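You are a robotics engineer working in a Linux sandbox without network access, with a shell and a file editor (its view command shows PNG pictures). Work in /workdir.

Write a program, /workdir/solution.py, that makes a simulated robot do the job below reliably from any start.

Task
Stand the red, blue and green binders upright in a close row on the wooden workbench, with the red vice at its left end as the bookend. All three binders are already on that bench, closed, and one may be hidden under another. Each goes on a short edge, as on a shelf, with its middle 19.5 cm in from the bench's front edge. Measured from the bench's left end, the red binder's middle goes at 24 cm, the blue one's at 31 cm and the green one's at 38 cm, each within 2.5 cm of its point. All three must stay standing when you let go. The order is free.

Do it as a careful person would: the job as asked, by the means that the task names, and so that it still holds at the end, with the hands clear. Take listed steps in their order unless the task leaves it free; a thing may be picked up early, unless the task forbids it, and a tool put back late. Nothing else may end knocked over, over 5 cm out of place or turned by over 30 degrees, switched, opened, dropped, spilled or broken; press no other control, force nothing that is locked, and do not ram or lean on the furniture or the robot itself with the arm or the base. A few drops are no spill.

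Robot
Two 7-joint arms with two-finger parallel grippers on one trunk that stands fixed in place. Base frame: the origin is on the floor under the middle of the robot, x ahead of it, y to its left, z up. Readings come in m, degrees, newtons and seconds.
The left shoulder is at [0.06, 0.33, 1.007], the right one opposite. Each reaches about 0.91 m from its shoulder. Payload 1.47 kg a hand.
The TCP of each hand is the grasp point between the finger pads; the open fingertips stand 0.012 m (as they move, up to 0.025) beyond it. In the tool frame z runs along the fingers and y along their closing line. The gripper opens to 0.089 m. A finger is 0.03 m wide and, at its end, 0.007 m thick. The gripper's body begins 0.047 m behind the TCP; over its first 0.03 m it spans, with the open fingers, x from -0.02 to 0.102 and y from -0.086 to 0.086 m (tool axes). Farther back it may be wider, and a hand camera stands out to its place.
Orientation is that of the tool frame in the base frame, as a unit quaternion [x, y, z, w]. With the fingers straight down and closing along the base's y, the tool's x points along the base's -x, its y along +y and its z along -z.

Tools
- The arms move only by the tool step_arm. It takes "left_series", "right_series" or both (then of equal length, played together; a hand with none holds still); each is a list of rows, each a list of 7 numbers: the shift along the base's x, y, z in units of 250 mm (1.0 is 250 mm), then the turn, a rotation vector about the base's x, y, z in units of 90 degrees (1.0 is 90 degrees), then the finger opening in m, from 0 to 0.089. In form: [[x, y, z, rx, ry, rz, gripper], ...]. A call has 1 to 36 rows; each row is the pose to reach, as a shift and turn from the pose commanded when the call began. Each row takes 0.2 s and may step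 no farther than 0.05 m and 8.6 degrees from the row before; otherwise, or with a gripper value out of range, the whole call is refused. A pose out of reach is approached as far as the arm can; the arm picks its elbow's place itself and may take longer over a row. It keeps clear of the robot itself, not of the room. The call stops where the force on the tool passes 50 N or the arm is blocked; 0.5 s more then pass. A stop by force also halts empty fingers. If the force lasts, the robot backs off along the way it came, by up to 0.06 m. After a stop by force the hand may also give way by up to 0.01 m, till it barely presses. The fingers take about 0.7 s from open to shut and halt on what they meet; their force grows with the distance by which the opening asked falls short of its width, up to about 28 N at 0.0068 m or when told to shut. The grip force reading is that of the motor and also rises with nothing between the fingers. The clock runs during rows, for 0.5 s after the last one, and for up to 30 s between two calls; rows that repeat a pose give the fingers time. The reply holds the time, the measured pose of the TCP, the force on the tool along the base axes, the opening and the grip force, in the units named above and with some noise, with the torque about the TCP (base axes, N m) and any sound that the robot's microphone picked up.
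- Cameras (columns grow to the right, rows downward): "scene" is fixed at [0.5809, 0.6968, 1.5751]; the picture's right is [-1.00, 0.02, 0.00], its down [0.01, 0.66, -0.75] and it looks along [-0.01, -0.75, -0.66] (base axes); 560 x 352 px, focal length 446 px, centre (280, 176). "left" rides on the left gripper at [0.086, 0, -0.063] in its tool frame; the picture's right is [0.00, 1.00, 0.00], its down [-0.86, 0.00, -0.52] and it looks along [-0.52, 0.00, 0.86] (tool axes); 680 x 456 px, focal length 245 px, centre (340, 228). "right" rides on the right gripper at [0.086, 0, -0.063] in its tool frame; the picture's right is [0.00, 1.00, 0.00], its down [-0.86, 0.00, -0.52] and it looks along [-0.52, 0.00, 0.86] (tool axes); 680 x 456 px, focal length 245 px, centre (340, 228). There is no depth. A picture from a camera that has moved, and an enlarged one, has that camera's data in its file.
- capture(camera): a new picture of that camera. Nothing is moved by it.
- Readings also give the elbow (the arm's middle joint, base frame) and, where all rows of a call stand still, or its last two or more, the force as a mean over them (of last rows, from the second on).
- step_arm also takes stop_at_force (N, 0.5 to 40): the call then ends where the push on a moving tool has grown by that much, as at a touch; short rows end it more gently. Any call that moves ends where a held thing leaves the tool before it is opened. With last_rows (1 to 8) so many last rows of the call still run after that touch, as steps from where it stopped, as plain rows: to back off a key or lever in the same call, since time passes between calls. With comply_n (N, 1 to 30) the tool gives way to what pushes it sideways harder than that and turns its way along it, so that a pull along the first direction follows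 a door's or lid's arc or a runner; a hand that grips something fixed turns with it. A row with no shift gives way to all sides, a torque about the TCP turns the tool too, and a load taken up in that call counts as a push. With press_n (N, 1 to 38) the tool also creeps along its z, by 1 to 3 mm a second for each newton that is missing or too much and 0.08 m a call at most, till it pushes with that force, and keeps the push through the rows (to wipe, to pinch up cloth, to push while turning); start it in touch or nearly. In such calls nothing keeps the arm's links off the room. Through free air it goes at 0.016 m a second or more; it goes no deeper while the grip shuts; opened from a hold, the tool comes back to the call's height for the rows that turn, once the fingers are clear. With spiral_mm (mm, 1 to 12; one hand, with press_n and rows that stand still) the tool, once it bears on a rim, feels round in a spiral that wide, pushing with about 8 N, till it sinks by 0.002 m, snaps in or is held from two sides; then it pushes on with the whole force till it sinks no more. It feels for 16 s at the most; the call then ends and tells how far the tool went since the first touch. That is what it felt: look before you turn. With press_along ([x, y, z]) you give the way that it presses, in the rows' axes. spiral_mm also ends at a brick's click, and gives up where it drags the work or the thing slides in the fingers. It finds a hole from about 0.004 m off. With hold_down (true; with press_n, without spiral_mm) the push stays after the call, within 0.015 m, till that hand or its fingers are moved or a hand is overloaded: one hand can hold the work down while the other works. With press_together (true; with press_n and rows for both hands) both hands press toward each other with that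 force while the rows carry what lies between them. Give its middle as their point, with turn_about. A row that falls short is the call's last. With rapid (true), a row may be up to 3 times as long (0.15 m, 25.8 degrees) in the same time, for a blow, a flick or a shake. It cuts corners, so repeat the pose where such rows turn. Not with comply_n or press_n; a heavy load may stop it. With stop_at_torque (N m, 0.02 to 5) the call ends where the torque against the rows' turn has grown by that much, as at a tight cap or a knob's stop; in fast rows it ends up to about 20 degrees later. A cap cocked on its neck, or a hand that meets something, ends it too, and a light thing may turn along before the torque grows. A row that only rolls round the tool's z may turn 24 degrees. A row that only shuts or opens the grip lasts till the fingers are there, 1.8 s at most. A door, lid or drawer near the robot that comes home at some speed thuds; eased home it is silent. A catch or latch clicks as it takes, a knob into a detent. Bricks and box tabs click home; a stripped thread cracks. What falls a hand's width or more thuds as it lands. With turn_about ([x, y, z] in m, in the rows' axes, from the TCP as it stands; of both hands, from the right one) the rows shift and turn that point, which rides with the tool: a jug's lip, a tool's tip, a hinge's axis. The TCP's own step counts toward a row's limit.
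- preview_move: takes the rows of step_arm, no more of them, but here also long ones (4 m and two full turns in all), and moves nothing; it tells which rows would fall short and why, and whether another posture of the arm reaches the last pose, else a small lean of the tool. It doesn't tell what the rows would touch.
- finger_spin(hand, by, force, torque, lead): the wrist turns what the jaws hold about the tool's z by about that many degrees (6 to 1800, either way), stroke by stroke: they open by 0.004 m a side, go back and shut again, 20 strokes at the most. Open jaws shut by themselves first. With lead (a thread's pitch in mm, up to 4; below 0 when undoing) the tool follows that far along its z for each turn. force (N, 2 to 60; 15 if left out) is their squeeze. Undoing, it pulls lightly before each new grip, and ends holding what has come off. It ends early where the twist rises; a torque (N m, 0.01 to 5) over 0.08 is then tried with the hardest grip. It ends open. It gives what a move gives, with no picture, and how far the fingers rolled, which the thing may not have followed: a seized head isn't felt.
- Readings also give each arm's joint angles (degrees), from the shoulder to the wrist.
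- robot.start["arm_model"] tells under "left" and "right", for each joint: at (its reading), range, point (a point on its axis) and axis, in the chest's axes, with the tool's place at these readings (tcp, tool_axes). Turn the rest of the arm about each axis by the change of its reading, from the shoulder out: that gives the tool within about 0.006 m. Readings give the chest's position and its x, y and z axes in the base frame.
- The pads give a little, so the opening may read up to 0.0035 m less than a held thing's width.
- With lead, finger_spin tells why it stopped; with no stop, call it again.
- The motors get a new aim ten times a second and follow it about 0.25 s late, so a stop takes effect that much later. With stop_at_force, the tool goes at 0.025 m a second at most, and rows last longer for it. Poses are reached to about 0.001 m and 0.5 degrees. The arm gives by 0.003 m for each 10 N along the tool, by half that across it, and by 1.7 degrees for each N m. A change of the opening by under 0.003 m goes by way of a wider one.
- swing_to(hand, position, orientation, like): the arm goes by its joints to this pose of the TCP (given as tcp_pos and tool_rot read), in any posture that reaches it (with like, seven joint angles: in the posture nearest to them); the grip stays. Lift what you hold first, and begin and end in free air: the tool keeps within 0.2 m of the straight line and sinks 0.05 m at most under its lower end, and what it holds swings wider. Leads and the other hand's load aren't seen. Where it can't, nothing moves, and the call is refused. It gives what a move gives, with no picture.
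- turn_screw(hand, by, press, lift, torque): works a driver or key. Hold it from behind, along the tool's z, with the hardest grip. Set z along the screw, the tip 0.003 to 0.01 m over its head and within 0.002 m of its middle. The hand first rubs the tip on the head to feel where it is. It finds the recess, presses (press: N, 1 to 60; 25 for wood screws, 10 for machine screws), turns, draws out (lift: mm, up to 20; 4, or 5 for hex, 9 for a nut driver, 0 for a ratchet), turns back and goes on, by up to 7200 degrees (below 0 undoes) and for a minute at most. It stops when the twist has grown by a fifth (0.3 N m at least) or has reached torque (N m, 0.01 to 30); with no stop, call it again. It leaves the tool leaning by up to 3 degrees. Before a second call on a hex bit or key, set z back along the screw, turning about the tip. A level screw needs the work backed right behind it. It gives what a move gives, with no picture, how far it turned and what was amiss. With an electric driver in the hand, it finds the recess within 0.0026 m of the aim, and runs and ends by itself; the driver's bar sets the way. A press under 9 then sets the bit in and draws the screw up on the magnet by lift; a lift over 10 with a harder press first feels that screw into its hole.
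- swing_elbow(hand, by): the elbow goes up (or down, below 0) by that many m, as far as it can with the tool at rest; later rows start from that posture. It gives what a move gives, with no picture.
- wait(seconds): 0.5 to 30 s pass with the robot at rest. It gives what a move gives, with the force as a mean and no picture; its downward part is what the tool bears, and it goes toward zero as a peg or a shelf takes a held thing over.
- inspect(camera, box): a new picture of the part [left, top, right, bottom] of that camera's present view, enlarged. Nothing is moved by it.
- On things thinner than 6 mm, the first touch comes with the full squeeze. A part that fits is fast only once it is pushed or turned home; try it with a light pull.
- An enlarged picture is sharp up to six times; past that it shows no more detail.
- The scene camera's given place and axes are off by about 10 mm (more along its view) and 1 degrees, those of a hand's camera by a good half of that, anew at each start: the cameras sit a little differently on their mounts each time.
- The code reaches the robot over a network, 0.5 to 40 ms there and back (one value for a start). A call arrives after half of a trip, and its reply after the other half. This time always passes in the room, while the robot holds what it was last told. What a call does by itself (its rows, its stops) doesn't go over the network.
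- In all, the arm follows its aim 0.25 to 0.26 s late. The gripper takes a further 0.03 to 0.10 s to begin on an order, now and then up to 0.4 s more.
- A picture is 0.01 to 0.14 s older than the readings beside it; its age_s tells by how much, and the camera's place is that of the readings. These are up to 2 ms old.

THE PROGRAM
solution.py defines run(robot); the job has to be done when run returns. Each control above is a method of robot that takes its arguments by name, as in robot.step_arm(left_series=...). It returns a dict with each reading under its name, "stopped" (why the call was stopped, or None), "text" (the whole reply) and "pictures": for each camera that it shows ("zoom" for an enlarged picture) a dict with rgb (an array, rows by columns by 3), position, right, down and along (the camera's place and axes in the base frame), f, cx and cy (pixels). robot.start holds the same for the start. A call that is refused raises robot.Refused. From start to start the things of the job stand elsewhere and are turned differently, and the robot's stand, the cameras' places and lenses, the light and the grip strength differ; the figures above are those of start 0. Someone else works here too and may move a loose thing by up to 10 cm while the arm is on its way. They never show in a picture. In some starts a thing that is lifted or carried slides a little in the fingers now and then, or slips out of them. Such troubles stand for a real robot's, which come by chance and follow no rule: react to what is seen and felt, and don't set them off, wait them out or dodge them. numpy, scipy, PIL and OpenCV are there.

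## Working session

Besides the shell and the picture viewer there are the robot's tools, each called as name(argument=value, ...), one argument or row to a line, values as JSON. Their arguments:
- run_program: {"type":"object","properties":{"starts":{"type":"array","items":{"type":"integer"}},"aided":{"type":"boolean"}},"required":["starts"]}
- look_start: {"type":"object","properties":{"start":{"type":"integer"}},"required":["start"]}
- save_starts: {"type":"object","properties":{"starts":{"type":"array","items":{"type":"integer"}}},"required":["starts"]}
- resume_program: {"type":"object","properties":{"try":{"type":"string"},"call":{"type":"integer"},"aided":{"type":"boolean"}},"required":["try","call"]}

Start 0 reads:
t: 0.0
left_tcp_pos: [0.3478, 0.1801, 1.2076]
left_tool_rot: [0.0, 1.0, 0.0, 0.0]
left_ft_force: [-0.3, 0.0, -0.2]
left_moment: [0.0, 0.02, 0.01]
left_grip_width: 0.0888
left_gripper_force: 0.1
left_joint angles: [46.7, -23.7, -12.8, 99.0, -5.3, 104.1, -146.3]
left_elbow: [0.0217, 0.3913, 1.2958]
right_tcp_pos: [0.3127, -0.07, 1.2343]
right_tool_rot: [0.0, 1.0, 0.0, 0.0]
right_ft_force: [-0.1, 0.4, -0.1]
right_moment: [-0.01, 0.0, -0.02]
right_grip_width: 0.0889
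right_gripper_force: 0.0
right_joint angles: [41.1, -13.4, 3.6, 86.0, 0.9, 107.5, -135.1]
right_elbow: [0.0464, -0.3384, 1.3016]
chest position: [0.0, -0.0, 1.0071]
chest axes: [[1.0, 0.0004, 0.0], [-0.0004, 1.0, 0.0], [0.0, 0.0, 1.0]]
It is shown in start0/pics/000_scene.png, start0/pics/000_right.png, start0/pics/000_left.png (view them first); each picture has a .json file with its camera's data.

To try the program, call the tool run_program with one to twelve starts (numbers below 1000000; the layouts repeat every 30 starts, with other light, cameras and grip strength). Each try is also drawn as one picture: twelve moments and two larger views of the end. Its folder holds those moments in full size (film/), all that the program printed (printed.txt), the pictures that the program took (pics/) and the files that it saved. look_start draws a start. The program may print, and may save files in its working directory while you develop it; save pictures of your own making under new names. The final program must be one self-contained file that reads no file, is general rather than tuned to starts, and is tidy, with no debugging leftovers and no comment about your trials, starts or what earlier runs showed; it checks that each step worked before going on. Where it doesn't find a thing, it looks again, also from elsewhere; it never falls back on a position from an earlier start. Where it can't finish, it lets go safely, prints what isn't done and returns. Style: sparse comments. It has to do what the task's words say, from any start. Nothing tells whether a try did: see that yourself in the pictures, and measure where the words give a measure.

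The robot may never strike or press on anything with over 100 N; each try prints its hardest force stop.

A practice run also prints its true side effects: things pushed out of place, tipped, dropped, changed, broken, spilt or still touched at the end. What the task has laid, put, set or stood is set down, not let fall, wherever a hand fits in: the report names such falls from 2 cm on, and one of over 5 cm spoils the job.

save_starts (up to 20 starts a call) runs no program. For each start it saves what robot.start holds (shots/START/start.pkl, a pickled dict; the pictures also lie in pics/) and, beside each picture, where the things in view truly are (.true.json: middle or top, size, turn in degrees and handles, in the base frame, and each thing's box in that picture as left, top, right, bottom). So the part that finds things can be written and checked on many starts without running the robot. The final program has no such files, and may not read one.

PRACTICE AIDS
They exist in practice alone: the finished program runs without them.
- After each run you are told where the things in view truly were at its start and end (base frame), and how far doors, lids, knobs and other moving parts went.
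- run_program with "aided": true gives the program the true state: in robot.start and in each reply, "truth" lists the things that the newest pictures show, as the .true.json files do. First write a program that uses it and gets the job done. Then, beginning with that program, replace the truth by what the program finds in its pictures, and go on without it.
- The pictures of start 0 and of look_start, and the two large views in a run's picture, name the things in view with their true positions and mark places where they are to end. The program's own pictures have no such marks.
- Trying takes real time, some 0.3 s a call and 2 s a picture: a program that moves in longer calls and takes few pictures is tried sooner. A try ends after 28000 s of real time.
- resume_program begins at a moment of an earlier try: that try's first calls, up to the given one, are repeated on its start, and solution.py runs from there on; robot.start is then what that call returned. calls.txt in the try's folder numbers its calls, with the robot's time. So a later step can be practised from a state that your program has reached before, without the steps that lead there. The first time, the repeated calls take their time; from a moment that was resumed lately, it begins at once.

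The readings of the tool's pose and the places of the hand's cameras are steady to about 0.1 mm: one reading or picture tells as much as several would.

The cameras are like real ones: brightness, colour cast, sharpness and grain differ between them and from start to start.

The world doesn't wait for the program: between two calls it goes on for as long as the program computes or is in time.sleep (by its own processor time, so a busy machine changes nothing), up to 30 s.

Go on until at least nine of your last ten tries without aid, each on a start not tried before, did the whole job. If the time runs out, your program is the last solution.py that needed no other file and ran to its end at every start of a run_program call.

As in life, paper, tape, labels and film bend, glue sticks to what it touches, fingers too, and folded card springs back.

```bash
cd /workdir; ls -laR . | head -50; cat start0/pics/*.json; nproc; python3 -V
```

```text
.:
total 16
drwxr-xr-x  4 agent agent 4096 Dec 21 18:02 .
drwxr-xr-x 22 root  root  4096 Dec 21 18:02 ..
drwxr-xr-x  2 agent agent 4096 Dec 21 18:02 pics
drwxr-xr-x  3 agent agent 4096 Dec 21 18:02 start0

./pics:
total 8
drwxr-xr-x 2 agent agent 4096 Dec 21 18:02 .
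drwxr-xr-x 4 agent agent 4096 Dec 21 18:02 ..

./start0:
total 12
drwxr-xr-x 3 agent agent 4096 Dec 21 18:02 .
drwxr-xr-x 4 agent agent 4096 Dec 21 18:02 ..
drwxr-xr-x 2 agent agent 4096 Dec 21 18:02 pics

./start0/pics:
total 1016
drwxr-xr-x 2 agent agent   4096 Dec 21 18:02 .
drwxr-xr-x 3 agent agent   4096 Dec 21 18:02 ..
-rw-r--r-- 1 agent agent    195 Jan  1  1970 000_left.json
-rw-r--r-- 1 agent agent 365439 Jan  1  1970 000_left.png
-rw-r--r-- 1 agent agent    196 Jan  1  1970 000_right.json
-rw-r--r-- 1 agent agent 379337 Jan  1  1970 000_right.png
-rw-r--r-- 1 agent agent    198 Jan  1  1970 000_scene.json
-rw-r--r-- 1 agent agent 268821 Jan  1  1970 000_scene.png
{"position": [0.2613, 0.1804, 1.2707], "right": [-0.0006, 1.0, 0.0002], "down": [0.8556, 0.0005, 0.5177], "along": [0.5177, 0.0004, -0.8556], "f": 245.1, "cx": 340.0, "cy": 228.0, "age_s": 0.039}{"position": [0.2268, -0.0711, 1.2969], "right": [-0.0006, 1.0, 0.0002], "down": [0.8556, 0.0005, 0.5175], "along": [0.5175, 0.0005, -0.8556], "f": 245.1, "cx": 340.0, "cy": 228.0, "age_s": 0.026}{"position": [0.5809, 0.6968, 1.5751], "right": [-0.9998, 0.0186, 0.0], "down": [0.0123, 0.6603, -0.7509], "along": [-0.0139, -0.7508, -0.6604], "f": 445.7, "cx": 280.0, "cy": 176.0, "age_s": 0.081}2
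Python 3.13.15
```

View /workdir/start0/pics/000_scene.png

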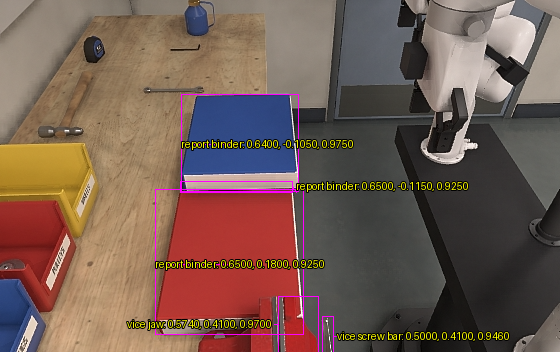

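View /workdir/start0/pics/000_right.png

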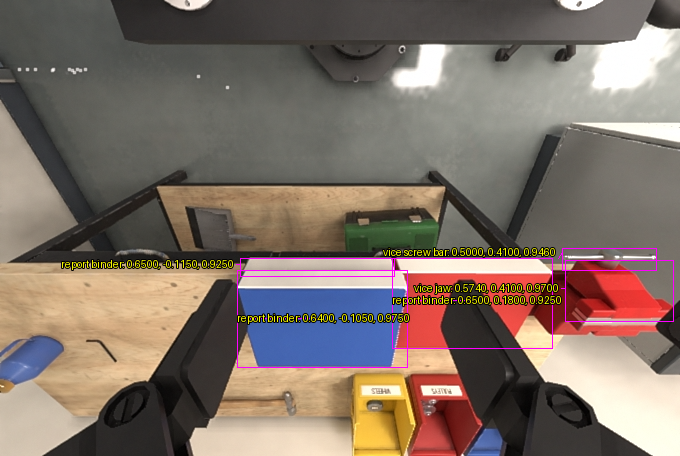

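View /workdir/start0/pics/000_left.png

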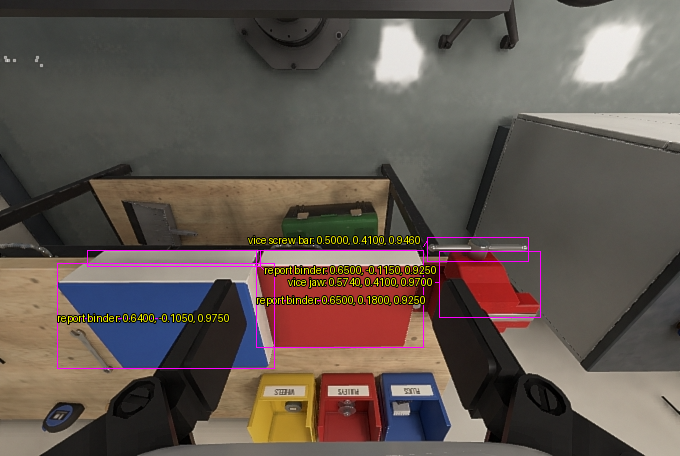

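save_starts(
  starts=[0,1,2,3,4,5,6,7,8,9,10,11,12,13,14,15,16,17,18,19],
)

```text
shots/0: start.pkl, pics/000_scene.true.json, pics/000_right.true.json, pics/000_left.true.json
shots/1: start.pkl, pics/000_scene.true.json, pics/000_right.true.json, pics/000_left.true.json
shots/2: start.pkl, pics/000_scene.true.json, pics/000_right.true.json, pics/000_left.true.json
shots/3: start.pkl, pics/000_scene.true.json, pics/000_right.true.json, pics/000_left.true.json
shots/4: start.pkl, pics/000_scene.true.json, pics/000_right.true.json, pics/000_left.true.json
shots/5: start.pkl, pics/000_scene.true.json, pics/000_right.true.json, pics/000_left.true.json
shots/6: start.pkl, pics/000_scene.true.json, pics/000_right.true.json, pics/000_left.true.json
shots/7: start.pkl, pics/000_scene.true.json, pics/000_right.true.json, pics/000_left.true.json
shots/8: start.pkl, pics/000_scene.true.json, pics/000_right.true.json, pics/000_left.true.json
shots/9: start.pkl, pics/000_scene.true.json, pics/000_right.true.json, pics/000_left.true.json
shots/10: start.pkl, pics/000_scene.true.json, pics/000_right.true.json, pics/000_left.true.json
shots/11: start.pkl, pics/000_scene.true.json, pics/000_right.true.json, pics/000_left.true.json
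shots/12: start.pkl, pics/000_scene.true.json, pics/000_right.true.json, pics/000_left.true.json
shots/13: start.pkl, pics/000_scene.true.json, pics/000_right.true.json, pics/000_left.true.json
shots/14: start.pkl, pics/000_scene.true.json, pics/000_right.true.json, pics/000_left.true.json
shots/15: start.pkl, pics/000_scene.true.json, pics/000_right.true.json, pics/000_left.true.json
shots/16: start.pkl, pics/000_scene.true.json, pics/000_right.true.json, pics/000_left.true.json
shots/17: start.pkl, pics/000_scene.true.json, pics/000_right.true.json, pics/000_left.true.json
shots/18: start.pkl, pics/000_scene.true.json, pics/000_right.true.json, pics/000_left.true.json
shots/19: start.pkl, pics/000_scene.true.json, pics/000_right.true.json, pics/000_left.true.json
```

look_start(
  start=1,
)

```text
t: 0.0
left_tcp_pos: [0.3446, 0.1857, 1.1949]
left_tool_rot: [-0.001, 1.0, 0.0, 0.0]
left_ft_force: [0.0, 0.6, -0.4]
left_moment: [-0.02, 0.0, 0.01]
left_grip_width: 0.0887
left_gripper_force: 0.1
left_joint angles: [67.6, -29.2, -25.7, 102.5, -12.6, 103.9, -138.3]
left_elbow: [0.0434, 0.4332, 1.288]
right_tcp_pos: [0.3663, -0.1382, 1.1653]
right_tool_rot: [0.0, 1.0, 0.0, 0.0]
right_ft_force: [-0.3, 0.0, 0.2]
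right_moment: [-0.06, -0.01, 0.03]
right_grip_width: 0.0888
right_gripper_force: 0.0
right_joint angles: [62.6, -21.6, -22.6, 103.5, -8.2, 96.5, -139.5]
right_elbow: [0.0488, -0.395, 1.2967]
chest position: [-0.0, -0.0, 1.007]
chest axes: [[1.0, 0.0004, 0.0], [-0.0004, 1.0, 0.0], [0.0, 0.0, 1.0]]
pictures: runs/002_start1/pics/000_scene.png, runs/002_start1/pics/000_right.png, runs/002_start1/pics/000_left.png
```

save_starts(
  starts=[20,21,22,23,24,25,26,27,28,29,30,31,32,33,34,35,36,37,38,39],
)

```text
shots/20: start.pkl, pics/000_scene.true.json, pics/000_right.true.json, pics/000_left.true.json
shots/21: start.pkl, pics/000_scene.true.json, pics/000_right.true.json, pics/000_left.true.json
shots/22: start.pkl, pics/000_scene.true.json, pics/000_right.true.json, pics/000_left.true.json
shots/23: start.pkl, pics/000_scene.true.json, pics/000_right.true.json, pics/000_left.true.json
shots/24: start.pkl, pics/000_scene.true.json, pics/000_right.true.json, pics/000_left.true.json
shots/25: start.pkl, pics/000_scene.true.json, pics/000_right.true.json, pics/000_left.true.json
shots/26: start.pkl, pics/000_scene.true.json, pics/000_right.true.json, pics/000_left.true.json
shots/27: start.pkl, pics/000_scene.true.json, pics/000_right.true.json, pics/000_left.true.json
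shots/28: start.pkl, pics/000_scene.true.json, pics/000_right.true.json, pics/000_left.true.json
shots/29: start.pkl, pics/000_scene.true.json, pics/000_right.true.json, pics/000_left.true.json
shots/30: start.pkl, pics/000_scene.true.json, pics/000_right.true.json, pics/000_left.true.json
shots/31: start.pkl, pics/000_scene.true.json, pics/000_right.true.json, pics/000_left.true.json
shots/32: start.pkl, pics/000_scene.true.json, pics/000_right.true.json, pics/000_left.true.json
shots/33: start.pkl, pics/000_scene.true.json, pics/000_right.true.json, pics/000_left.true.json
shots/34: start.pkl, pics/000_scene.true.json, pics/000_right.true.json, pics/000_left.true.json
shots/35: start.pkl, pics/000_scene.true.json, pics/000_right.true.json, pics/000_left.true.json
shots/36: start.pkl, pics/000_scene.true.json, pics/000_right.true.json, pics/000_left.true.json
shots/37: start.pkl, pics/000_scene.true.json, pics/000_right.true.json, pics/000_left.true.json
shots/38: start.pkl, pics/000_scene.true.json, pics/000_right.true.json, pics/000_left.true.json
shots/39: start.pkl, pics/000_scene.true.json, pics/000_right.true.json, pics/000_left.true.json
```

```bash
cd /workdir; cat shots/0/pics/000_scene.true.json; echo; cat shots/0/pics/000_right.true.json; echo; python3 -c "
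import pickle
s=pickle.load(open('shots/0/start.pkl','rb'))
for k,v in s.items():
    if k!='pictures': print(k,':',v)
print({k:{a:(b if a!='rgb' else b.shape) for a,b in v.items()} for k,v in s['pictures'].items()})
"; ls shots/0/pics
```

```text
{"time_s": 0.0, "things": [{"name": "report binder", "centre": [0.65, 0.18, 0.925], "size": [0.05, 0.23, 0.29], "yaw": 26.0, "tilt": 90, "foot_top_z": [0.9, 0.95], "box": [155, 189, 303, 334]}, {"name": "fitting bench top", "top": [0.905, -0.25, 0.9], "size": [1.488, 0.638], "yaw": -90.0}, {"name": "report binder", "centre": [0.64, -0.105, 0.975], "size": [0.05, 0.23, 0.29], "yaw": 50.0, "tilt": 90, "foot_top_z": [0.95, 1.0], "box": [181, 94, 298, 191]}, {"name": "report binder", "centre": [0.65, -0.115, 0.925], "size": [0.05, 0.23, 0.29], "yaw": 20.0, "tilt": 90, "foot_top_z": [0.9, 0.95], "box": [180, 181, 292, 192]}, {"name": "vice screw bar", "centre": [0.5, 0.41, 0.946], "handles": [[0.498, 0.41, 0.946]], "moves": "turns", "axis": [-1.0, 0.0, 0.0], "pivot": [0.516, 0.41, 0.946], "now": -0.0, "shut_open": [0.0, 200.0], "box": [322, 316, 333, 352]}, {"name": "vice jaw", "centre": [0.574, 0.41, 0.97], "moves": "slides", "axis": [-1.0, 0.0, 0.0], "now": -0.0, "shut_open": [0.0, 0.08], "box": [278, 296, 318, 352]}]}
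{"time_s": 0.0, "things": [{"name": "report binder", "centre": [0.65, 0.18, 0.925], "size": [0.05, 0.23, 0.29], "yaw": 26.0, "tilt": 90, "foot_top_z": [0.9, 0.95], "box": [392, 258, 552, 348]}, {"name": "fitting bench top", "top": [0.905, -0.25, 0.9], "size": [1.488, 0.638], "yaw": -90.0}, {"name": "report binder", "centre": [0.64, -0.105, 0.975], "size": [0.05, 0.23, 0.29], "yaw": 50.0, "tilt": 90, "foot_top_z": [0.95, 1.0], "box": [237, 270, 407, 367]}, {"name": "report binder", "centre": [0.65, -0.115, 0.925], "size": [0.05, 0.23, 0.29], "yaw": 20.0, "tilt": 90, "foot_top_z": [0.9, 0.95], "box": [240, 258, 394, 276]}, {"name": "vice screw bar", "centre": [0.5, 0.41, 0.946], "handles": [[0.498, 0.41, 0.946]], "moves": "turns", "axis": [-1.0, 0.0, 0.0], "pivot": [0.516, 0.41, 0.946], "now": -0.0, "shut_open": [0.0, 200.0], "box": [562, 248, 656, 270]}, {"name": "vice jaw", "centre": [0.574, 0.41, 0.97], "moves": "slides", "axis": [-1.0, 0.0, 0.0], "now": -0.0, "shut_open": [0.0, 0.08], "box": [565, 260, 673, 321]}]}
stopped : None
text : t: 0.0
left_tcp_pos: [0.3478, 0.1801, 1.2076]
left_tool_rot: [0.0, 1.0, 0.0, 0.0]
left_ft_force: [-0.3, 0.0, -0.2]
left_moment: [0.0, 0.02, 0.01]
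left_grip_width: 0.0888
left_gripper_force: 0.1
left_joint angles: [46.7, -23.7, -12.8, 99.0, -5.3, 104.1, -146.3]
left_elbow: [0.0217, 0.3913, 1.2958]
right_tcp_pos: [0.3127, -0.07, 1.2343]
right_tool_rot: [0.0, 1.0, 0.0, 0.0]
right_ft_force: [-0.1, 0.4, -0.1]
right_moment: [-0.01, 0.0, -0.02]
right_grip_width: 0.0889
right_gripper_force: 0.0
right_joint angles: [41.1, -13.4, 3.6, 86.0, 0.9, 107.5, -135.1]
right_elbow: [0.0464, -0.3384, 1.3016]
chest position: [0.0, -0.0, 1.0071]
chest axes: [[1.0, 0.0004, 0.0], [-0.0004, 1.0, 0.0], [0.0, 0.0, 1.0]]
t : 0.0
left_tcp_pos : [0.3478, 0.1801, 1.2076]
left_tool_rot : [0.0, 1.0, 0.0, 0.0]
left_ft_force : [-0.3, 0.0, -0.2]
left_moment : [0.0, 0.02, 0.01]
left_grip_width : 0.0888
left_gripper_force : 0.1
left_joint angles : [46.7, -23.7, -12.8, 99.0, -5.3, 104.1, -146.3]
left_elbow : [0.0217, 0.3913, 1.2958]
right_tcp_pos : [0.3127, -0.07, 1.2343]
right_tool_rot : [0.0, 1.0, 0.0, 0.0]
right_ft_force : [-0.1, 0.4, -0.1]
right_moment : [-0.01, 0.0, -0.02]
right_grip_width : 0.0889
right_gripper_force : 0.0
right_joint angles : [41.1, -13.4, 3.6, 86.0, 0.9, 107.5, -135.1]
right_elbow : [0.0464, -0.3384, 1.3016]
chest position : [0.0, -0.0, 1.0071]
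chest axes : [[1.0, 0.0004, 0.0], [-0.0004, 1.0, 0.0], [0.0, 0.0, 1.0]]
arm_model : {'left': {'at': [46.72, -23.73, -12.83, 99.03, -5.29, 104.11, -146.32], 'range': [[-175.0, 175.0], [-116.0, 118.0], [-175.0, 175.0], [-3.0, 181.0], [-175.0, 175.0], [-95.0, 178.0], [-175.0, 175.0]], 'point': [[0.06, 0.33, 0.0], [0.06, 0.33, 0.0], [-0.0208, 0.4158, 0.2682], [0.0198, 0.3897, 0.2888], [0.2846, 0.222, 0.4472], [0.2846, 0.222, 0.4472], [0.3478, 0.1799, 0.3502]], 'axis': [[0.0, 0.0, -1.0], [0.7281, 0.6855, 0.0], [0.2759, -0.293, -0.9155], [0.5706, 0.8164, -0.0894], [-0.8073, 0.5375, -0.2438], [0.5542, 0.8324, 0.0001], [-0.0001, -0.0001, 1.0]], 'slides': [False, False, False, False, False, False, False], 'tcp': [0.3478, 0.1799, 0.2004], 'tool_axes': [[-1.0, -0.0003, -0.0001], [-0.0003, 1.0, 0.0001], [0.0001, 0.0001, -1.0]]}, 'right': {'at': [41.13, -13.45, 3.63, 85.96, 0.89, 107.46, -135.09], 'range': [[-175.0, 175.0], [-116.0, 118.0], [-175.0, 175.0], [-3.0, 181.0], [-175.0, 175.0], [-95.0, 178.0], [-175.0, 175.0]], 'point': [[0.06, -0.33, 0.0], [0.06, -0.33, 0.0], [0.0087, -0.3748, 0.285], [0.0449, -0.3388, 0.2972], [0.2588, -0.1236, 0.4739], [0.2588, -0.1236, 0.4739], [0.3126, -0.07, 0.3769]], 'axis': [[0.0, 0.0, 1.0], [-0.6578, 0.7532, 0.0], [-0.1752, -0.153, 0.9726], [-0.7029, 0.7111, -0.0147], [0.6753, 0.6737, 0.3001], [-0.7063, 0.7079, 0.0], [0.0, 0.0001, -1.0]], 'slides': [False, False, False, False, False, False, False], 'tcp': [0.3126, -0.0699, 0.2271], 'tool_axes': [[-1.0, -0.0004, 0.0], [-0.0004, 1.0, 0.0001], [0.0, 0.0001, -1.0]]}}
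{'scene': {'position': array([0.5809, 0.6968, 1.5751]), 'right': array([-0.9998,  0.0186,  0.    ]), 'down': array([ 0.0123,  0.6603, -0.7509]), 'along': array([-0.0139, -0.7508, -0.6604]), 'f': 445.7, 'cx': 280.0, 'cy': 176.0, 'age_s': 0.081, 'rgb': (352, 560, 3)}, 'right': {'position': array([ 0.2268, -0.0711,  1.2969]), 'right': array([-6.e-04,  1.e+00,  2.e-04]), 'down': array([8.556e-01, 5.000e-04, 5.175e-01]), 'along': array([ 5.175e-01,  5.000e-04, -8.556e-01]), 'f': 245.1, 'cx': 340.0, 'cy': 228.0, 'age_s': 0.026, 'rgb': (456, 680, 3)}, 'left': {'position': array([0.2613, 0.1804, 1.2707]), 'right': array([-6.e-04,  1.e+00,  2.e-04]), 'down': array([8.556e-01, 5.000e-04, 5.177e-01]), 'along': array([ 5.177e-01,  4.000e-04, -8.556e-01]), 'f': 245.1, 'cx': 340.0, 'cy': 228.0, 'age_s': 0.039, 'rgb': (456, 680, 3)}}
000_left.json
000_left.png
000_left.true.json
000_right.json
000_right.png
000_right.true.json
000_scene.json
000_scene.png
000_scene.true.json
```

View /workdir/runs/002_start1/pics/000_scene.png

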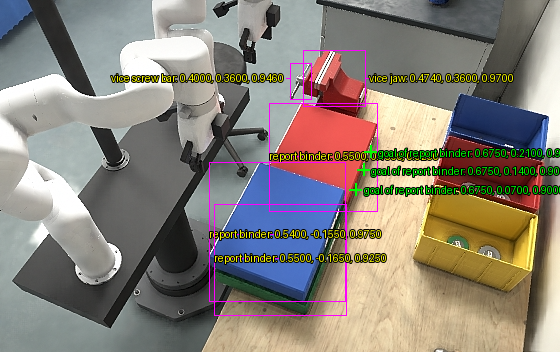

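```bash
cd /workdir; cat > tab.py <<'E'
import json,pickle,numpy as np
for s in range(40):
    th={}
    for c in ['scene','left','right']:
        for t in json.load(open(f'shots/{s}/pics/000_{c}.true.json'))['things']:
            th[(t['name'],tuple(t.get('centre',t.get('top'))))]=t
    st=pickle.load(open(f'shots/{s}/start.pkl','rb'))
    print('==',s,'cam',st['pictures']['scene']['position'],st['pictures']['scene']['f'],'L',st['left_tcp_pos'],'R',st['right_tcp_pos'],'chest',st['chest position'])
    for k,t in sorted(th.items()):
        if 'screw bar' in k[0]: continue
        print('   ',k[0],k[1],t.get('size'),t.get('yaw'),t.get('tilt'),{a:b for a,b in t.items() if a not in('name','centre','top','size','yaw','tilt','box','foot_top_z','moves','now','shut_open')})
E
python3 tab.py
cat > sheet.py <<'E'
import pickle,sys,numpy as np
from PIL import Image,ImageDraw
for k in range(3):
    im=Image.new('RGB',(560*3,352*4))
    for i in range(12):
        s=k*12+i
        st=pickle.load(open(f'shots/{s}/start.pkl','rb'))
        a=Image.fromarray(st['pictures']['scene']['rgb']); ImageDraw.Draw(a).text((5,5),str(s),fill='yellow')
        im.paste(a,(560*(i%3),352*(i//3)))
    im.save(f'pics/sheet{k}.png')
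E
python3 sheet.py
```

```text
== 0 cam [0.5809 0.6968 1.5751] 445.7 L [0.3478, 0.1801, 1.2076] R [0.3127, -0.07, 1.2343] chest [0.0, -0.0, 1.0071]
    fitting bench top (0.905, -0.25, 0.9) [1.488, 0.638] -90.0 None {}
    report binder (0.64, -0.105, 0.975) [0.05, 0.23, 0.29] 50.0 90 {}
    report binder (0.65, -0.115, 0.925) [0.05, 0.23, 0.29] 20.0 90 {}
    report binder (0.65, 0.18, 0.925) [0.05, 0.23, 0.29] 26.0 90 {}
    vice jaw (0.574, 0.41, 0.97) None None None {'axis': [-1.0, 0.0, 0.0]}
== 1 cam [ 0.7693 -0.6874  1.9819] 483.6 L [0.3446, 0.1857, 1.1949] R [0.3663, -0.1382, 1.1653] chest [-0.0, -0.0, 1.007]
    fitting bench top (0.805, -0.3, 0.9) [1.488, 0.638] -90.0 None {}
    report binder (0.54, -0.155, 0.975) [0.05, 0.23, 0.29] 50.0 90 {}
    report binder (0.55, -0.165, 0.925) [0.05, 0.23, 0.29] 20.0 90 {}
    report binder (0.55, 0.13, 0.925) [0.05, 0.23, 0.29] 26.0 90 {}
    vice jaw (0.474, 0.36, 0.97) None None None {'axis': [-1.0, 0.0, 0.0]}
== 2 cam [0.866  0.8897 1.7583] 483.6 L [0.3286, 0.2136, 1.2173] R [0.372, -0.1222, 1.2112] chest [-0.0001, -0.0002, 1.0071]
    fitting bench top (0.805, -0.25, 0.9) [1.488, 0.638] -90.0 None {}
    report binder (0.54, -0.105, 0.975) [0.05, 0.23, 0.29] 50.0 90 {}
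    report binder (0.55, -0.115, 0.925) [0.05, 0.23, 0.29] 20.0 90 {}
    report binder (0.55, 0.18, 0.925) [0.05, 0.23, 0.29] 26.0 90 {}
    vice jaw (0.475, 0.41, 0.97) None None None {'axis': [-1.0, 0.0, 0.0]}
== 3 cam [0.2794 0.5595 1.5874] 442.2 L [0.3411, 0.1925, 1.2296] R [0.3686, -0.1318, 1.1326] chest [-0.0, -0.0, 1.0069]
    fitting bench top (0.855, -0.3, 0.9) [1.488, 0.638] -90.0 None {}
    report binder (0.59, -0.155, 0.975) [0.05, 0.23, 0.29] 50.0 90 {}
    report binder (0.6, -0.165, 0.925) [0.05, 0.23, 0.29] 20.0 90 {}
    report binder (0.6, 0.13, 0.925) [0.05, 0.23, 0.29] 26.0 90 {}
    vice jaw (0.525, 0.36, 0.97) None None None {'axis': [-1.0, 0.0, 0.0]}
== 4 cam [ 0.8294 -0.7483  1.9703] 483.6 L [0.3669, 0.1372, 1.2224] R [0.3595, -0.1553, 1.1841] chest [0.0001, 0.0002, 1.0069]
    fitting bench top (0.855, -0.35, 0.9) [1.488, 0.638] -90.0 None {}
    report binder (0.59, -0.205, 0.975) [0.05, 0.23, 0.29] 50.0 90 {}
    report binder (0.6, -0.215, 0.925) [0.05, 0.23, 0.29] 20.0 90 {}
    report binder (0.6, 0.08, 0.925) [0.05, 0.23, 0.29] 26.0 90 {}
    vice jaw (0.524, 0.31, 0.97) None None None {'axis': [-1.0, 0.0, 0.0]}
== 5 cam [0.8722 0.398  1.679 ] 396.9 L [0.3571, 0.161, 1.1328] R [0.3553, -0.1651, 1.2199] chest [-0.0001, -0.0, 1.0071]
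    fitting bench top (0.905, -0.35, 0.9) [1.488, 0.638] -90.0 None {}
    report binder (0.64, -0.205, 0.975) [0.05, 0.23, 0.29] 50.0 90 {}
    report binder (0.65, -0.215, 0.925) [0.05, 0.23, 0.29] 20.0 90 {}
    report binder (0.65, 0.08, 0.925) [0.05, 0.23, 0.29] 26.0 90 {}
    vice jaw (0.574, 0.31, 0.97) None None None {'axis': [-1.0, 0.0, 0.0]}
== 6 cam [ 0.79   -0.542   1.6405] 364.2 L [0.3334, 0.2054, 1.1823] R [0.3797, -0.0952, 1.1345] chest [0.0002, -0.0, 1.007]
    fitting bench top (0.855, -0.3, 0.9) [1.488, 0.638] -90.0 None {}
    report binder (0.59, -0.155, 0.975) [0.05, 0.23, 0.29] 50.0 90 {}
    report binder (0.6, -0.165, 0.925) [0.05, 0.23, 0.29] 20.0 90 {}
    report binder (0.6, 0.13, 0.925) [0.05, 0.23, 0.29] 26.0 90 {}
    vice jaw (0.524, 0.36, 0.97) None None None {'axis': [-1.0, 0.0, 0.0]}
== 7 cam [0.855  0.4088 1.7214] 403.0 L [0.3248, 0.2186, 1.1464] R [0.3756, -0.1104, 1.1875] chest [0.0, -0.0, 1.0071]
    fitting bench top (0.855, -0.25, 0.9) [1.488, 0.638] -90.0 None {}
    report binder (0.59, -0.105, 0.975) [0.05, 0.23, 0.29] 50.0 90 {}
    report binder (0.6, -0.115, 0.925) [0.05, 0.23, 0.29] 20.0 90 {}
    report binder (0.6, 0.18, 0.925) [0.05, 0.23, 0.29] 26.0 90 {}
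    vice jaw (0.524, 0.41, 0.97) None None None {'axis': [-1.0, 0.0, 0.0]}
== 8 cam [1.1225 0.416  2.011 ] 483.6 L [0.3601, 0.1542, 1.1792] R [0.3743, -0.1144, 1.1855] chest [0.0001, -0.0001, 1.007]
    fitting bench top (0.905, -0.3, 0.9) [1.488, 0.638] -90.0 None {}
    report binder (0.64, -0.155, 0.975) [0.05, 0.23, 0.29] 50.0 90 {}
    report binder (0.65, -0.165, 0.925) [0.05, 0.23, 0.29] 20.0 90 {}
    report binder (0.65, 0.13, 0.925) [0.05, 0.23, 0.29] 26.0 90 {}
    vice jaw (0.575, 0.36, 0.97) None None None {'axis': [-1.0, 0.0, 0.0]}
== 9 cam [1.0973 0.2028 1.6763] 443.2 L [0.3373, 0.199, 1.218] R [0.365, -0.1419, 1.1262] chest [-0.0001, -0.0, 1.0071]
    fitting bench top (0.905, -0.25, 0.9) [1.488, 0.638] -90.0 None {}
    report binder (0.64, -0.105, 0.975) [0.05, 0.23, 0.29] 50.0 90 {}
    report binder (0.65, -0.115, 0.925) [0.05, 0.23, 0.29] 20.0 90 {}
    report binder (0.65, 0.18, 0.925) [0.05, 0.23, 0.29] 26.0 90 {}
    vice jaw (0.574, 0.41, 0.97) None None None {'axis': [-1.0, 0.0, 0.0]}
== 10 cam [0.7036 0.6552 1.4941] 476.8 L [0.3559, 0.1639, 1.2022] R [0.3758, -0.1098, 1.1375] chest [-0.0001, -0.0001, 1.007]
    fitting bench top (0.855, -0.3, 0.9) [1.488, 0.638] -90.0 None {}
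    report binder (0.59, -0.155, 0.975) [0.05, 0.23, 0.29] 50.0 90 {}
    report binder (0.6, -0.165, 0.925) [0.05, 0.23, 0.29] 20.0 90 {}
    report binder (0.6, 0.13, 0.925) [0.05, 0.23, 0.29] 26.0 90 {}
    vice jaw (0.525, 0.36, 0.97) None None None {'axis': [-1.0, 0.0, 0.0]}
== 11 cam [ 0.8463 -0.6117  1.5893] 386.1 L [0.3753, 0.1119, 1.1632] R [0.3589, -0.1567, 1.1563] chest [0.0, 0.0002, 1.007]
    report binder (0.59, -0.205, 0.975) [0.05, 0.23, 0.29] 50.0 90 {}
    report binder (0.6, -0.215, 0.925) [0.05, 0.23, 0.29] 20.0 90 {}
    report binder (0.6, 0.08, 0.925) [0.05, 0.23, 0.29] 26.0 90 {}
    vice jaw (0.524, 0.31, 0.97) None None None {'axis': [-1.0, 0.0, 0.0]}
== 12 cam [0.6748 0.577  1.547 ] 471.1 L [0.3722, 0.1213, 1.1798] R [0.3653, -0.141, 1.1691] chest [0.0001, -0.0003, 1.0069]
    fitting bench top (0.855, -0.35, 0.9) [1.488, 0.638] -90.0 None {}
    report binder (0.59, -0.205, 0.975) [0.05, 0.23, 0.29] 50.0 90 {}
    report binder (0.6, -0.215, 0.925) [0.05, 0.23, 0.29] 20.0 90 {}
    report binder (0.6, 0.08, 0.925) [0.05, 0.23, 0.29] 26.0 90 {}
    vice jaw (0.524, 0.31, 0.97) None None None {'axis': [-1.0, 0.0, 0.0]}
== 13 cam [0.8421 0.3204 1.7199] 415.5 L [0.3665, 0.1371, 1.2271] R [0.3611, -0.1514, 1.2048] chest [-0.0001, -0.0, 1.0071]
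    fitting bench top (0.855, -0.35, 0.9) [1.488, 0.638] -90.0 None {}
    report binder (0.59, -0.205, 0.975) [0.05, 0.23, 0.29] 50.0 90 {}
    report binder (0.6, -0.215, 0.925) [0.05, 0.23, 0.29] 20.0 90 {}
    report binder (0.6, 0.08, 0.925) [0.05, 0.23, 0.29] 26.0 90 {}
    vice jaw (0.524, 0.31, 0.97) None None None {'axis': [-1.0, 0.0, 0.0]}
== 14 cam [ 0.9196 -0.5289  2.1241] 410.6 L [0.3365, 0.6196, 1.1381] R [0.3691, -0.1306, 1.1781] chest [-0.0, 0.0001, 1.007]
    report binder (0.59, -0.155, 0.975) [0.05, 0.23, 0.29] 50.0 90 {}
    report binder (0.6, -0.165, 0.925) [0.05, 0.23, 0.29] 20.0 90 {}
    report binder (0.6, 0.13, 0.925) [0.05, 0.23, 0.29] 26.0 90 {}
    vice jaw (0.524, 0.36, 0.97) None None None {'axis': [-1.0, 0.0, 0.0]}
== 15 cam [ 0.9828 -0.6467  1.9779] 483.6 L [0.3569, 0.1613, 1.1786] R [0.3451, -0.1848, 1.1358] chest [-0.0001, -0.0001, 1.0071]
    fitting bench top (0.855, -0.35, 0.9) [1.488, 0.638] -90.0 None {}
    report binder (0.59, -0.205, 0.975) [0.05, 0.23, 0.29] 50.0 90 {}
    report binder (0.6, -0.215, 0.925) [0.05, 0.23, 0.29] 20.0 90 {}
    report binder (0.6, 0.08, 0.925) [0.05, 0.23, 0.29] 26.0 90 {}
    vice jaw (0.524, 0.31, 0.97) None None None {'axis': [-1.0, 0.0, 0.0]}
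== 16 cam [ 0.8929 -0.2579  1.7215] 372.8 L [0.3492, 0.1776, 1.1452] R [0.3785, -0.1006, 1.1672] chest [0.0001, -0.0001, 1.007]
    fitting bench top (0.805, -0.3, 0.9) [1.488, 0.638] -90.0 None {}
    report binder (0.54, -0.155, 0.975) [0.05, 0.23, 0.29] 50.0 90 {}
    report binder (0.55, -0.165, 0.925) [0.05, 0.23, 0.29] 20.0 90 {}
    report binder (0.55, 0.13, 0.925) [0.05, 0.23, 0.29] 26.0 90 {}
    vice jaw (0.474, 0.36, 0.97) None None None {'axis': [-1.0, 0.0, 0.0]}
== 17 cam [ 0.9198 -0.2271  1.7422] 365.6 L [0.3349, 0.2028, 1.1856] R [0.3801, -0.0945, 1.2076] chest [-0.0003, 0.0001, 1.0072]
    fitting bench top (0.855, -0.25, 0.9) [1.488, 0.638] -90.0 None {}
    report binder (0.59, -0.105, 0.975) [0.05, 0.23, 0.29] 50.0 90 {}
    report binder (0.6, -0.115, 0.925) [0.05, 0.23, 0.29] 20.0 90 {}
    report binder (0.6, 0.18, 0.925) [0.05, 0.23, 0.29] 26.0 90 {}
    vice jaw (0.525, 0.41, 0.97) None None None {'axis': [-1.0, 0.0, 0.0]}
== 18 cam [ 0.5511 -0.5588  1.6777] 391.7 L [0.3635, 0.1456, 1.1546] R [0.3565, -0.1622, 1.2191] chest [-0.0001, -0.0001, 1.007]
    fitting bench top (0.805, -0.3, 0.9) [1.488, 0.638] -90.0 None {}
    report binder (0.54, -0.155, 0.975) [0.05, 0.23, 0.29] 50.0 90 {}
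    report binder (0.55, -0.165, 0.925) [0.05, 0.23, 0.29] 20.0 90 {}
    report binder (0.55, 0.13, 0.925) [0.05, 0.23, 0.29] 26.0 90 {}
    vice jaw (0.474, 0.36, 0.97) None None None {'axis': [-1.0, 0.0, 0.0]}
== 19 cam [0.5911 0.9792 1.5784] 483.6 L [0.3379, 0.6183, 1.1276] R [0.3691, -0.131, 1.1561] chest [0.0001, 0.0001, 1.007]
    fitting bench top (0.905, -0.3, 0.9) [1.488, 0.638] -90.0 None {}
    report binder (0.64, -0.155, 0.975) [0.05, 0.23, 0.29] 50.0 90 {}
    report binder (0.65, -0.165, 0.925) [0.05, 0.23, 0.29] 20.0 90 {}
    report binder (0.65, 0.13, 0.925) [0.05, 0.23, 0.29] 26.0 90 {}
    vice jaw (0.575, 0.36, 0.97) None None None {'axis': [-1.0, 0.0, 0.0]}
== 20 cam [0.8818 0.504  1.625 ] 431.3 L [0.3547, 0.1662, 1.1449] R [0.3698, -0.1292, 1.1451] chest [-0.0, 0.0, 1.0071]
    fitting bench top (0.905, -0.3, 0.9) [1.488, 0.638] -90.0 None {}
    report binder (0.64, -0.155, 0.975) [0.05, 0.23, 0.29] 50.0 90 {}
    report binder (0.65, -0.165, 0.925) [0.05, 0.23, 0.29] 20.0 90 {}
    report binder (0.65, 0.13, 0.925) [0.05, 0.23, 0.29] 26.0 90 {}
    vice jaw (0.574, 0.36, 0.97) None None None {'axis': [-1.0, 0.0, 0.0]}
== 21 cam [ 0.6279 -0.6189  1.6294] 395.1 L [0.3591, 0.1564, 1.2219] R [0.3728, -0.1195, 1.2346] chest [-0.0, -0.0001, 1.007]
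    fitting bench top (0.905, -0.3, 0.9) [1.488, 0.638] -90.0 None {}
    report binder (0.64, -0.155, 0.975) [0.05, 0.23, 0.29] 50.0 90 {}
    report binder (0.65, -0.165, 0.925) [0.05, 0.23, 0.29] 20.0 90 {}
    report binder (0.65, 0.13, 0.925) [0.05, 0.23, 0.29] 26.0 90 {}
    vice jaw (0.575, 0.36, 0.97) None None None {'axis': [-1.0, 0.0, 0.0]}
== 22 cam [0.8508 0.8134 1.7361] 483.6 L [0.3474, 0.181, 1.2317] R [0.3643, -0.1439, 1.2122] chest [0.0002, 0.0, 1.007]
    fitting bench top (0.805, -0.35, 0.9) [1.488, 0.638] -90.0 None {}
    report binder (0.54, -0.205, 0.975) [0.05, 0.23, 0.29] 50.0 90 {}
    report binder (0.55, -0.215, 0.925) [0.05, 0.23, 0.29] 20.0 90 {}
    report binder (0.55, 0.08, 0.925) [0.05, 0.23, 0.29] 26.0 90 {}
    vice jaw (0.474, 0.31, 0.97) None None None {'axis': [-1.0, 0.0, 0.0]}
== 23 cam [ 0.6898 -0.5482  1.6035] 373.6 L [0.3344, 0.204, 1.2193] R [0.3759, -0.1103, 1.2243] chest [-0.0001, 0.0, 1.0072]
    fitting bench top (0.805, -0.25, 0.9) [1.488, 0.638] -90.0 None {}
    report binder (0.54, -0.105, 0.975) [0.05, 0.23, 0.29] 50.0 90 {}
    report binder (0.55, -0.115, 0.925) [0.05, 0.23, 0.29] 20.0 90 {}
    report binder (0.55, 0.18, 0.925) [0.05, 0.23, 0.29] 26.0 90 {}
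    vice jaw (0.475, 0.41, 0.97) None None None {'axis': [-1.0, 0.0, 0.0]}
== 24 cam [ 0.7514 -0.7917  1.849 ] 483.6 L [0.3331, 0.2058, 1.1915] R [0.3706, -0.1268, 1.1479] chest [-0.0001, 0.0, 1.0069]
    fitting bench top (0.805, -0.25, 0.9) [1.488, 0.638] -90.0 None {}
    report binder (0.54, -0.105, 0.975) [0.05, 0.23, 0.29] 50.0 90 {}
    report binder (0.55, -0.115, 0.925) [0.05, 0.23, 0.29] 20.0 90 {}
    report binder (0.55, 0.18, 0.925) [0.05, 0.23, 0.29] 26.0 90 {}
    vice jaw (0.475, 0.41, 0.97) None None None {'axis': [-1.0, 0.0, 0.0]}
== 25 cam [ 0.9146 -0.5047  1.5593] 386.0 L [0.4037, 0.2267, 1.1584] R [0.3553, -0.1641, 1.1323] chest [-0.0, 0.0002, 1.007]
    fitting bench top (0.805, -0.3, 0.9) [1.488, 0.638] -90.0 None {}
    report binder (0.54, -0.155, 0.975) [0.05, 0.23, 0.29] 50.0 90 {}
    report binder (0.55, -0.165, 0.925) [0.05, 0.23, 0.29] 20.0 90 {}
    report binder (0.55, 0.13, 0.925) [0.05, 0.23, 0.29] 26.0 90 {}
    vice jaw (0.474, 0.36, 0.97) None None None {'axis': [-1.0, 0.0, 0.0]}
== 26 cam [1.0194 0.4501 1.5716] 434.7 L [0.3308, 0.2095, 1.1865] R [0.3826, -0.0835, 1.2016] chest [0.0, -0.0001, 1.0072]
    fitting bench top (0.855, -0.25, 0.9) [1.488, 0.638] -90.0 None {}
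    report binder (0.59, -0.105, 0.975) [0.05, 0.23, 0.29] 50.0 90 {}
    report binder (0.6, -0.115, 0.925) [0.05, 0.23, 0.29] 20.0 90 {}
    report binder (0.6, 0.18, 0.925) [0.05, 0.23, 0.29] 26.0 90 {}
    vice jaw (0.525, 0.41, 0.97) None None None {'axis': [-1.0, 0.0, 0.0]}
== 27 cam [0.9575 0.4059 1.6228] 424.9 L [0.3479, 0.1797, 1.1621] R [0.3763, -0.1087, 1.2005] chest [-0.0, -0.0001, 1.0071]
    fitting bench top (0.855, -0.3, 0.9) [1.488, 0.638] -90.0 None {}
    report binder (0.59, -0.155, 0.975) [0.05, 0.23, 0.29] 50.0 90 {}
    report binder (0.6, -0.165, 0.925) [0.05, 0.23, 0.29] 20.0 90 {}
    report binder (0.6, 0.13, 0.925) [0.05, 0.23, 0.29] 26.0 90 {}
    vice jaw (0.525, 0.36, 0.97) None None None {'axis': [-1.0, 0.0, 0.0]}
== 28 cam [ 0.8243 -0.4513  1.6718] 369.3 L [0.34, 0.1945, 1.1551] R [0.3775, -0.104, 1.15] chest [0.0, 0.0001, 1.0072]
    report binder (0.54, -0.155, 0.975) [0.05, 0.23, 0.29] 50.0 90 {}
    report binder (0.55, -0.165, 0.925) [0.05, 0.23, 0.29] 20.0 90 {}
    report binder (0.55, 0.13, 0.925) [0.05, 0.23, 0.29] 26.0 90 {}
    vice jaw (0.475, 0.36, 0.97) None None None {'axis': [-1.0, 0.0, 0.0]}
== 29 cam [ 0.735  -0.667   1.5834] 376.5 L [0.3674, 0.1363, 1.208] R [0.3545, -0.1664, 1.2325] chest [0.0001, -0.0, 1.007]
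    fitting bench top (0.855, -0.35, 0.9) [1.488, 0.638] -90.0 None {}
    report binder (0.59, -0.205, 0.975) [0.05, 0.23, 0.29] 50.0 90 {}
    report binder (0.6, -0.215, 0.925) [0.05, 0.23, 0.29] 20.0 90 {}
    report binder (0.6, 0.08, 0.925) [0.05, 0.23, 0.29] 26.0 90 {}
    vice jaw (0.524, 0.31, 0.97) None None None {'axis': [-1.0, 0.0, 0.0]}
== 30 cam [0.9311 0.3192 1.7554] 432.6 L [0.3283, 0.2134, 1.1462] R [0.382, -0.0856, 1.1401] chest [0.0, -0.0002, 1.0071]
    fitting bench top (0.905, -0.25, 0.9) [1.488, 0.638] -90.0 None {}
    report binder (0.64, -0.105, 0.975) [0.05, 0.23, 0.29] 50.0 90 {}
    report binder (0.65, -0.115, 0.925) [0.05, 0.23, 0.29] 20.0 90 {}
    report binder (0.65, 0.18, 0.925) [0.05, 0.23, 0.29] 26.0 90 {}
    vice jaw (0.575, 0.41, 0.97) None None None {'axis': [-1.0, 0.0, 0.0]}
== 31 cam [0.6682 0.422  1.7343] 428.2 L [0.3388, 0.1965, 1.1361] R [0.3686, -0.1323, 1.1373] chest [-0.0, 0.0001, 1.0069]
    fitting bench top (0.805, -0.3, 0.9) [1.488, 0.638] -90.0 None {}
    report binder (0.54, -0.155, 0.975) [0.05, 0.23, 0.29] 50.0 90 {}
    report binder (0.55, -0.165, 0.925) [0.05, 0.23, 0.29] 20.0 90 {}
    report binder (0.55, 0.13, 0.925) [0.05, 0.23, 0.29] 26.0 90 {}
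    vice jaw (0.475, 0.36, 0.97) None None None {'axis': [-1.0, 0.0, 0.0]}
== 32 cam [0.1823 0.649  1.5074] 451.2 L [0.3506, 0.1747, 1.2052] R [0.316, -0.0525, 1.226] chest [0.0, 0.0, 1.0071]
    fitting bench top (0.805, -0.25, 0.9) [1.488, 0.638] -90.0 None {}
    report binder (0.54, -0.105, 0.975) [0.05, 0.23, 0.29] 50.0 90 {}
    report binder (0.55, -0.115, 0.925) [0.05, 0.23, 0.29] 20.0 90 {}
    report binder (0.55, 0.18, 0.925) [0.05, 0.23, 0.29] 26.0 90 {}
    vice jaw (0.474, 0.41, 0.97) None None None {'axis': [-1.0, 0.0, 0.0]}
== 33 cam [ 0.9444 -0.5867  1.4793] 400.7 L [0.3471, 0.1815, 1.1368] R [0.367, -0.1372, 1.1757] chest [0.0001, -0.0001, 1.007]
    report binder (0.59, -0.155, 0.975) [0.05, 0.23, 0.29] 50.0 90 {}
    report binder (0.6, -0.165, 0.925) [0.05, 0.23, 0.29] 20.0 90 {}
    report binder (0.6, 0.13, 0.925) [0.05, 0.23, 0.29] 26.0 90 {}
    vice jaw (0.525, 0.36, 0.97) None None None {'axis': [-1.0, 0.0, 0.0]}
== 34 cam [1.0343 0.412  1.4945] 466.5 L [0.3563, 0.1624, 1.1272] R [0.3644, -0.1431, 1.1541] chest [0.0002, -0.0001, 1.007]
    fitting bench top (0.855, -0.35, 0.9) [1.488, 0.638] -90.0 None {}
    report binder (0.59, -0.205, 0.975) [0.05, 0.23, 0.29] 50.0 90 {}
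    report binder (0.6, -0.215, 0.925) [0.05, 0.23, 0.29] 20.0 90 {}
    report binder (0.6, 0.08, 0.925) [0.05, 0.23, 0.29] 26.0 90 {}
    vice jaw (0.524, 0.31, 0.97) None None None {'axis': [-1.0, 0.0, 0.0]}
== 35 cam [1.005  0.3276 1.6454] 426.0 L [0.3507, 0.1741, 1.195] R [0.345, -0.185, 1.146] chest [0.0, -0.0, 1.0071]
    fitting bench top (0.905, -0.35, 0.9) [1.488, 0.638] -90.0 None {}
    report binder (0.64, -0.205, 0.975) [0.05, 0.23, 0.29] 50.0 90 {}
    report binder (0.65, -0.215, 0.925) [0.05, 0.23, 0.29] 20.0 90 {}
    report binder (0.65, 0.08, 0.925) [0.05, 0.23, 0.29] 26.0 90 {}
    vice jaw (0.574, 0.31, 0.97) None None None {'axis': [-1.0, 0.0, 0.0]}
== 36 cam [0.4307 0.4802 1.7106] 417.5 L [0.362, 0.1497, 1.1495] R [0.3711, -0.1246, 1.1891] chest [-0.0001, -0.0, 1.0071]
    fitting bench top (0.855, -0.3, 0.9) [1.488, 0.638] -90.0 None {}
    report binder (0.59, -0.155, 0.975) [0.05, 0.23, 0.29] 50.0 90 {}
    report binder (0.6, -0.165, 0.925) [0.05, 0.23, 0.29] 20.0 90 {}
    report binder (0.6, 0.13, 0.925) [0.05, 0.23, 0.29] 26.0 90 {}
    vice jaw (0.524, 0.36, 0.97) None None None {'axis': [-1.0, 0.0, 0.0]}
== 37 cam [ 0.8952 -0.8818  1.6941] 483.6 L [0.3265, 0.2162, 1.1451] R [0.3827, -0.0832, 1.1713] chest [0.0001, 0.0001, 1.007]
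    fitting bench top (0.855, -0.25, 0.9) [1.488, 0.638] -90.0 None {}
    report binder (0.59, -0.105, 0.975) [0.05, 0.23, 0.29] 50.0 90 {}
    report binder (0.6, -0.115, 0.925) [0.05, 0.23, 0.29] 20.0 90 {}
    report binder (0.6, 0.18, 0.925) [0.05, 0.23, 0.29] 26.0 90 {}
    vice jaw (0.525, 0.41, 0.97) None None None {'axis': [-1.0, 0.0, 0.0]}
== 38 cam [ 0.8234 -0.6198  1.5683] 379.6 L [0.3976, 0.237, 1.1807] R [0.3567, -0.1617, 1.1325] chest [0.0001, 0.0001, 1.0071]
    fitting bench top (0.905, -0.3, 0.9) [1.488, 0.638] -90.0 None {}
    report binder (0.64, -0.155, 0.975) [0.05, 0.23, 0.29] 50.0 90 {}
    report binder (0.65, -0.165, 0.925) [0.05, 0.23, 0.29] 20.0 90 {}
    report binder (0.65, 0.13, 0.925) [0.05, 0.23, 0.29] 26.0 90 {}
    vice jaw (0.574, 0.36, 0.97) None None None {'axis': [-1.0, 0.0, 0.0]}
== 39 cam [0.7134 0.7325 1.4869] 483.6 L [0.3207, 0.2248, 1.215] R [0.3655, -0.1401, 1.1616] chest [0.0001, -0.0001, 1.0069]
    fitting bench top (0.905, -0.25, 0.9) [1.488, 0.638] -90.0 None {}
    report binder (0.64, -0.105, 0.975) [0.05, 0.23, 0.29] 50.0 90 {}
    report binder (0.65, -0.115, 0.925) [0.05, 0.23, 0.29] 20.0 90 {}
    report binder (0.65, 0.18, 0.925) [0.05, 0.23, 0.29] 26.0 90 {}
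    vice jaw (0.574, 0.41, 0.97) None None None {'axis': [-1.0, 0.0, 0.0]}
```

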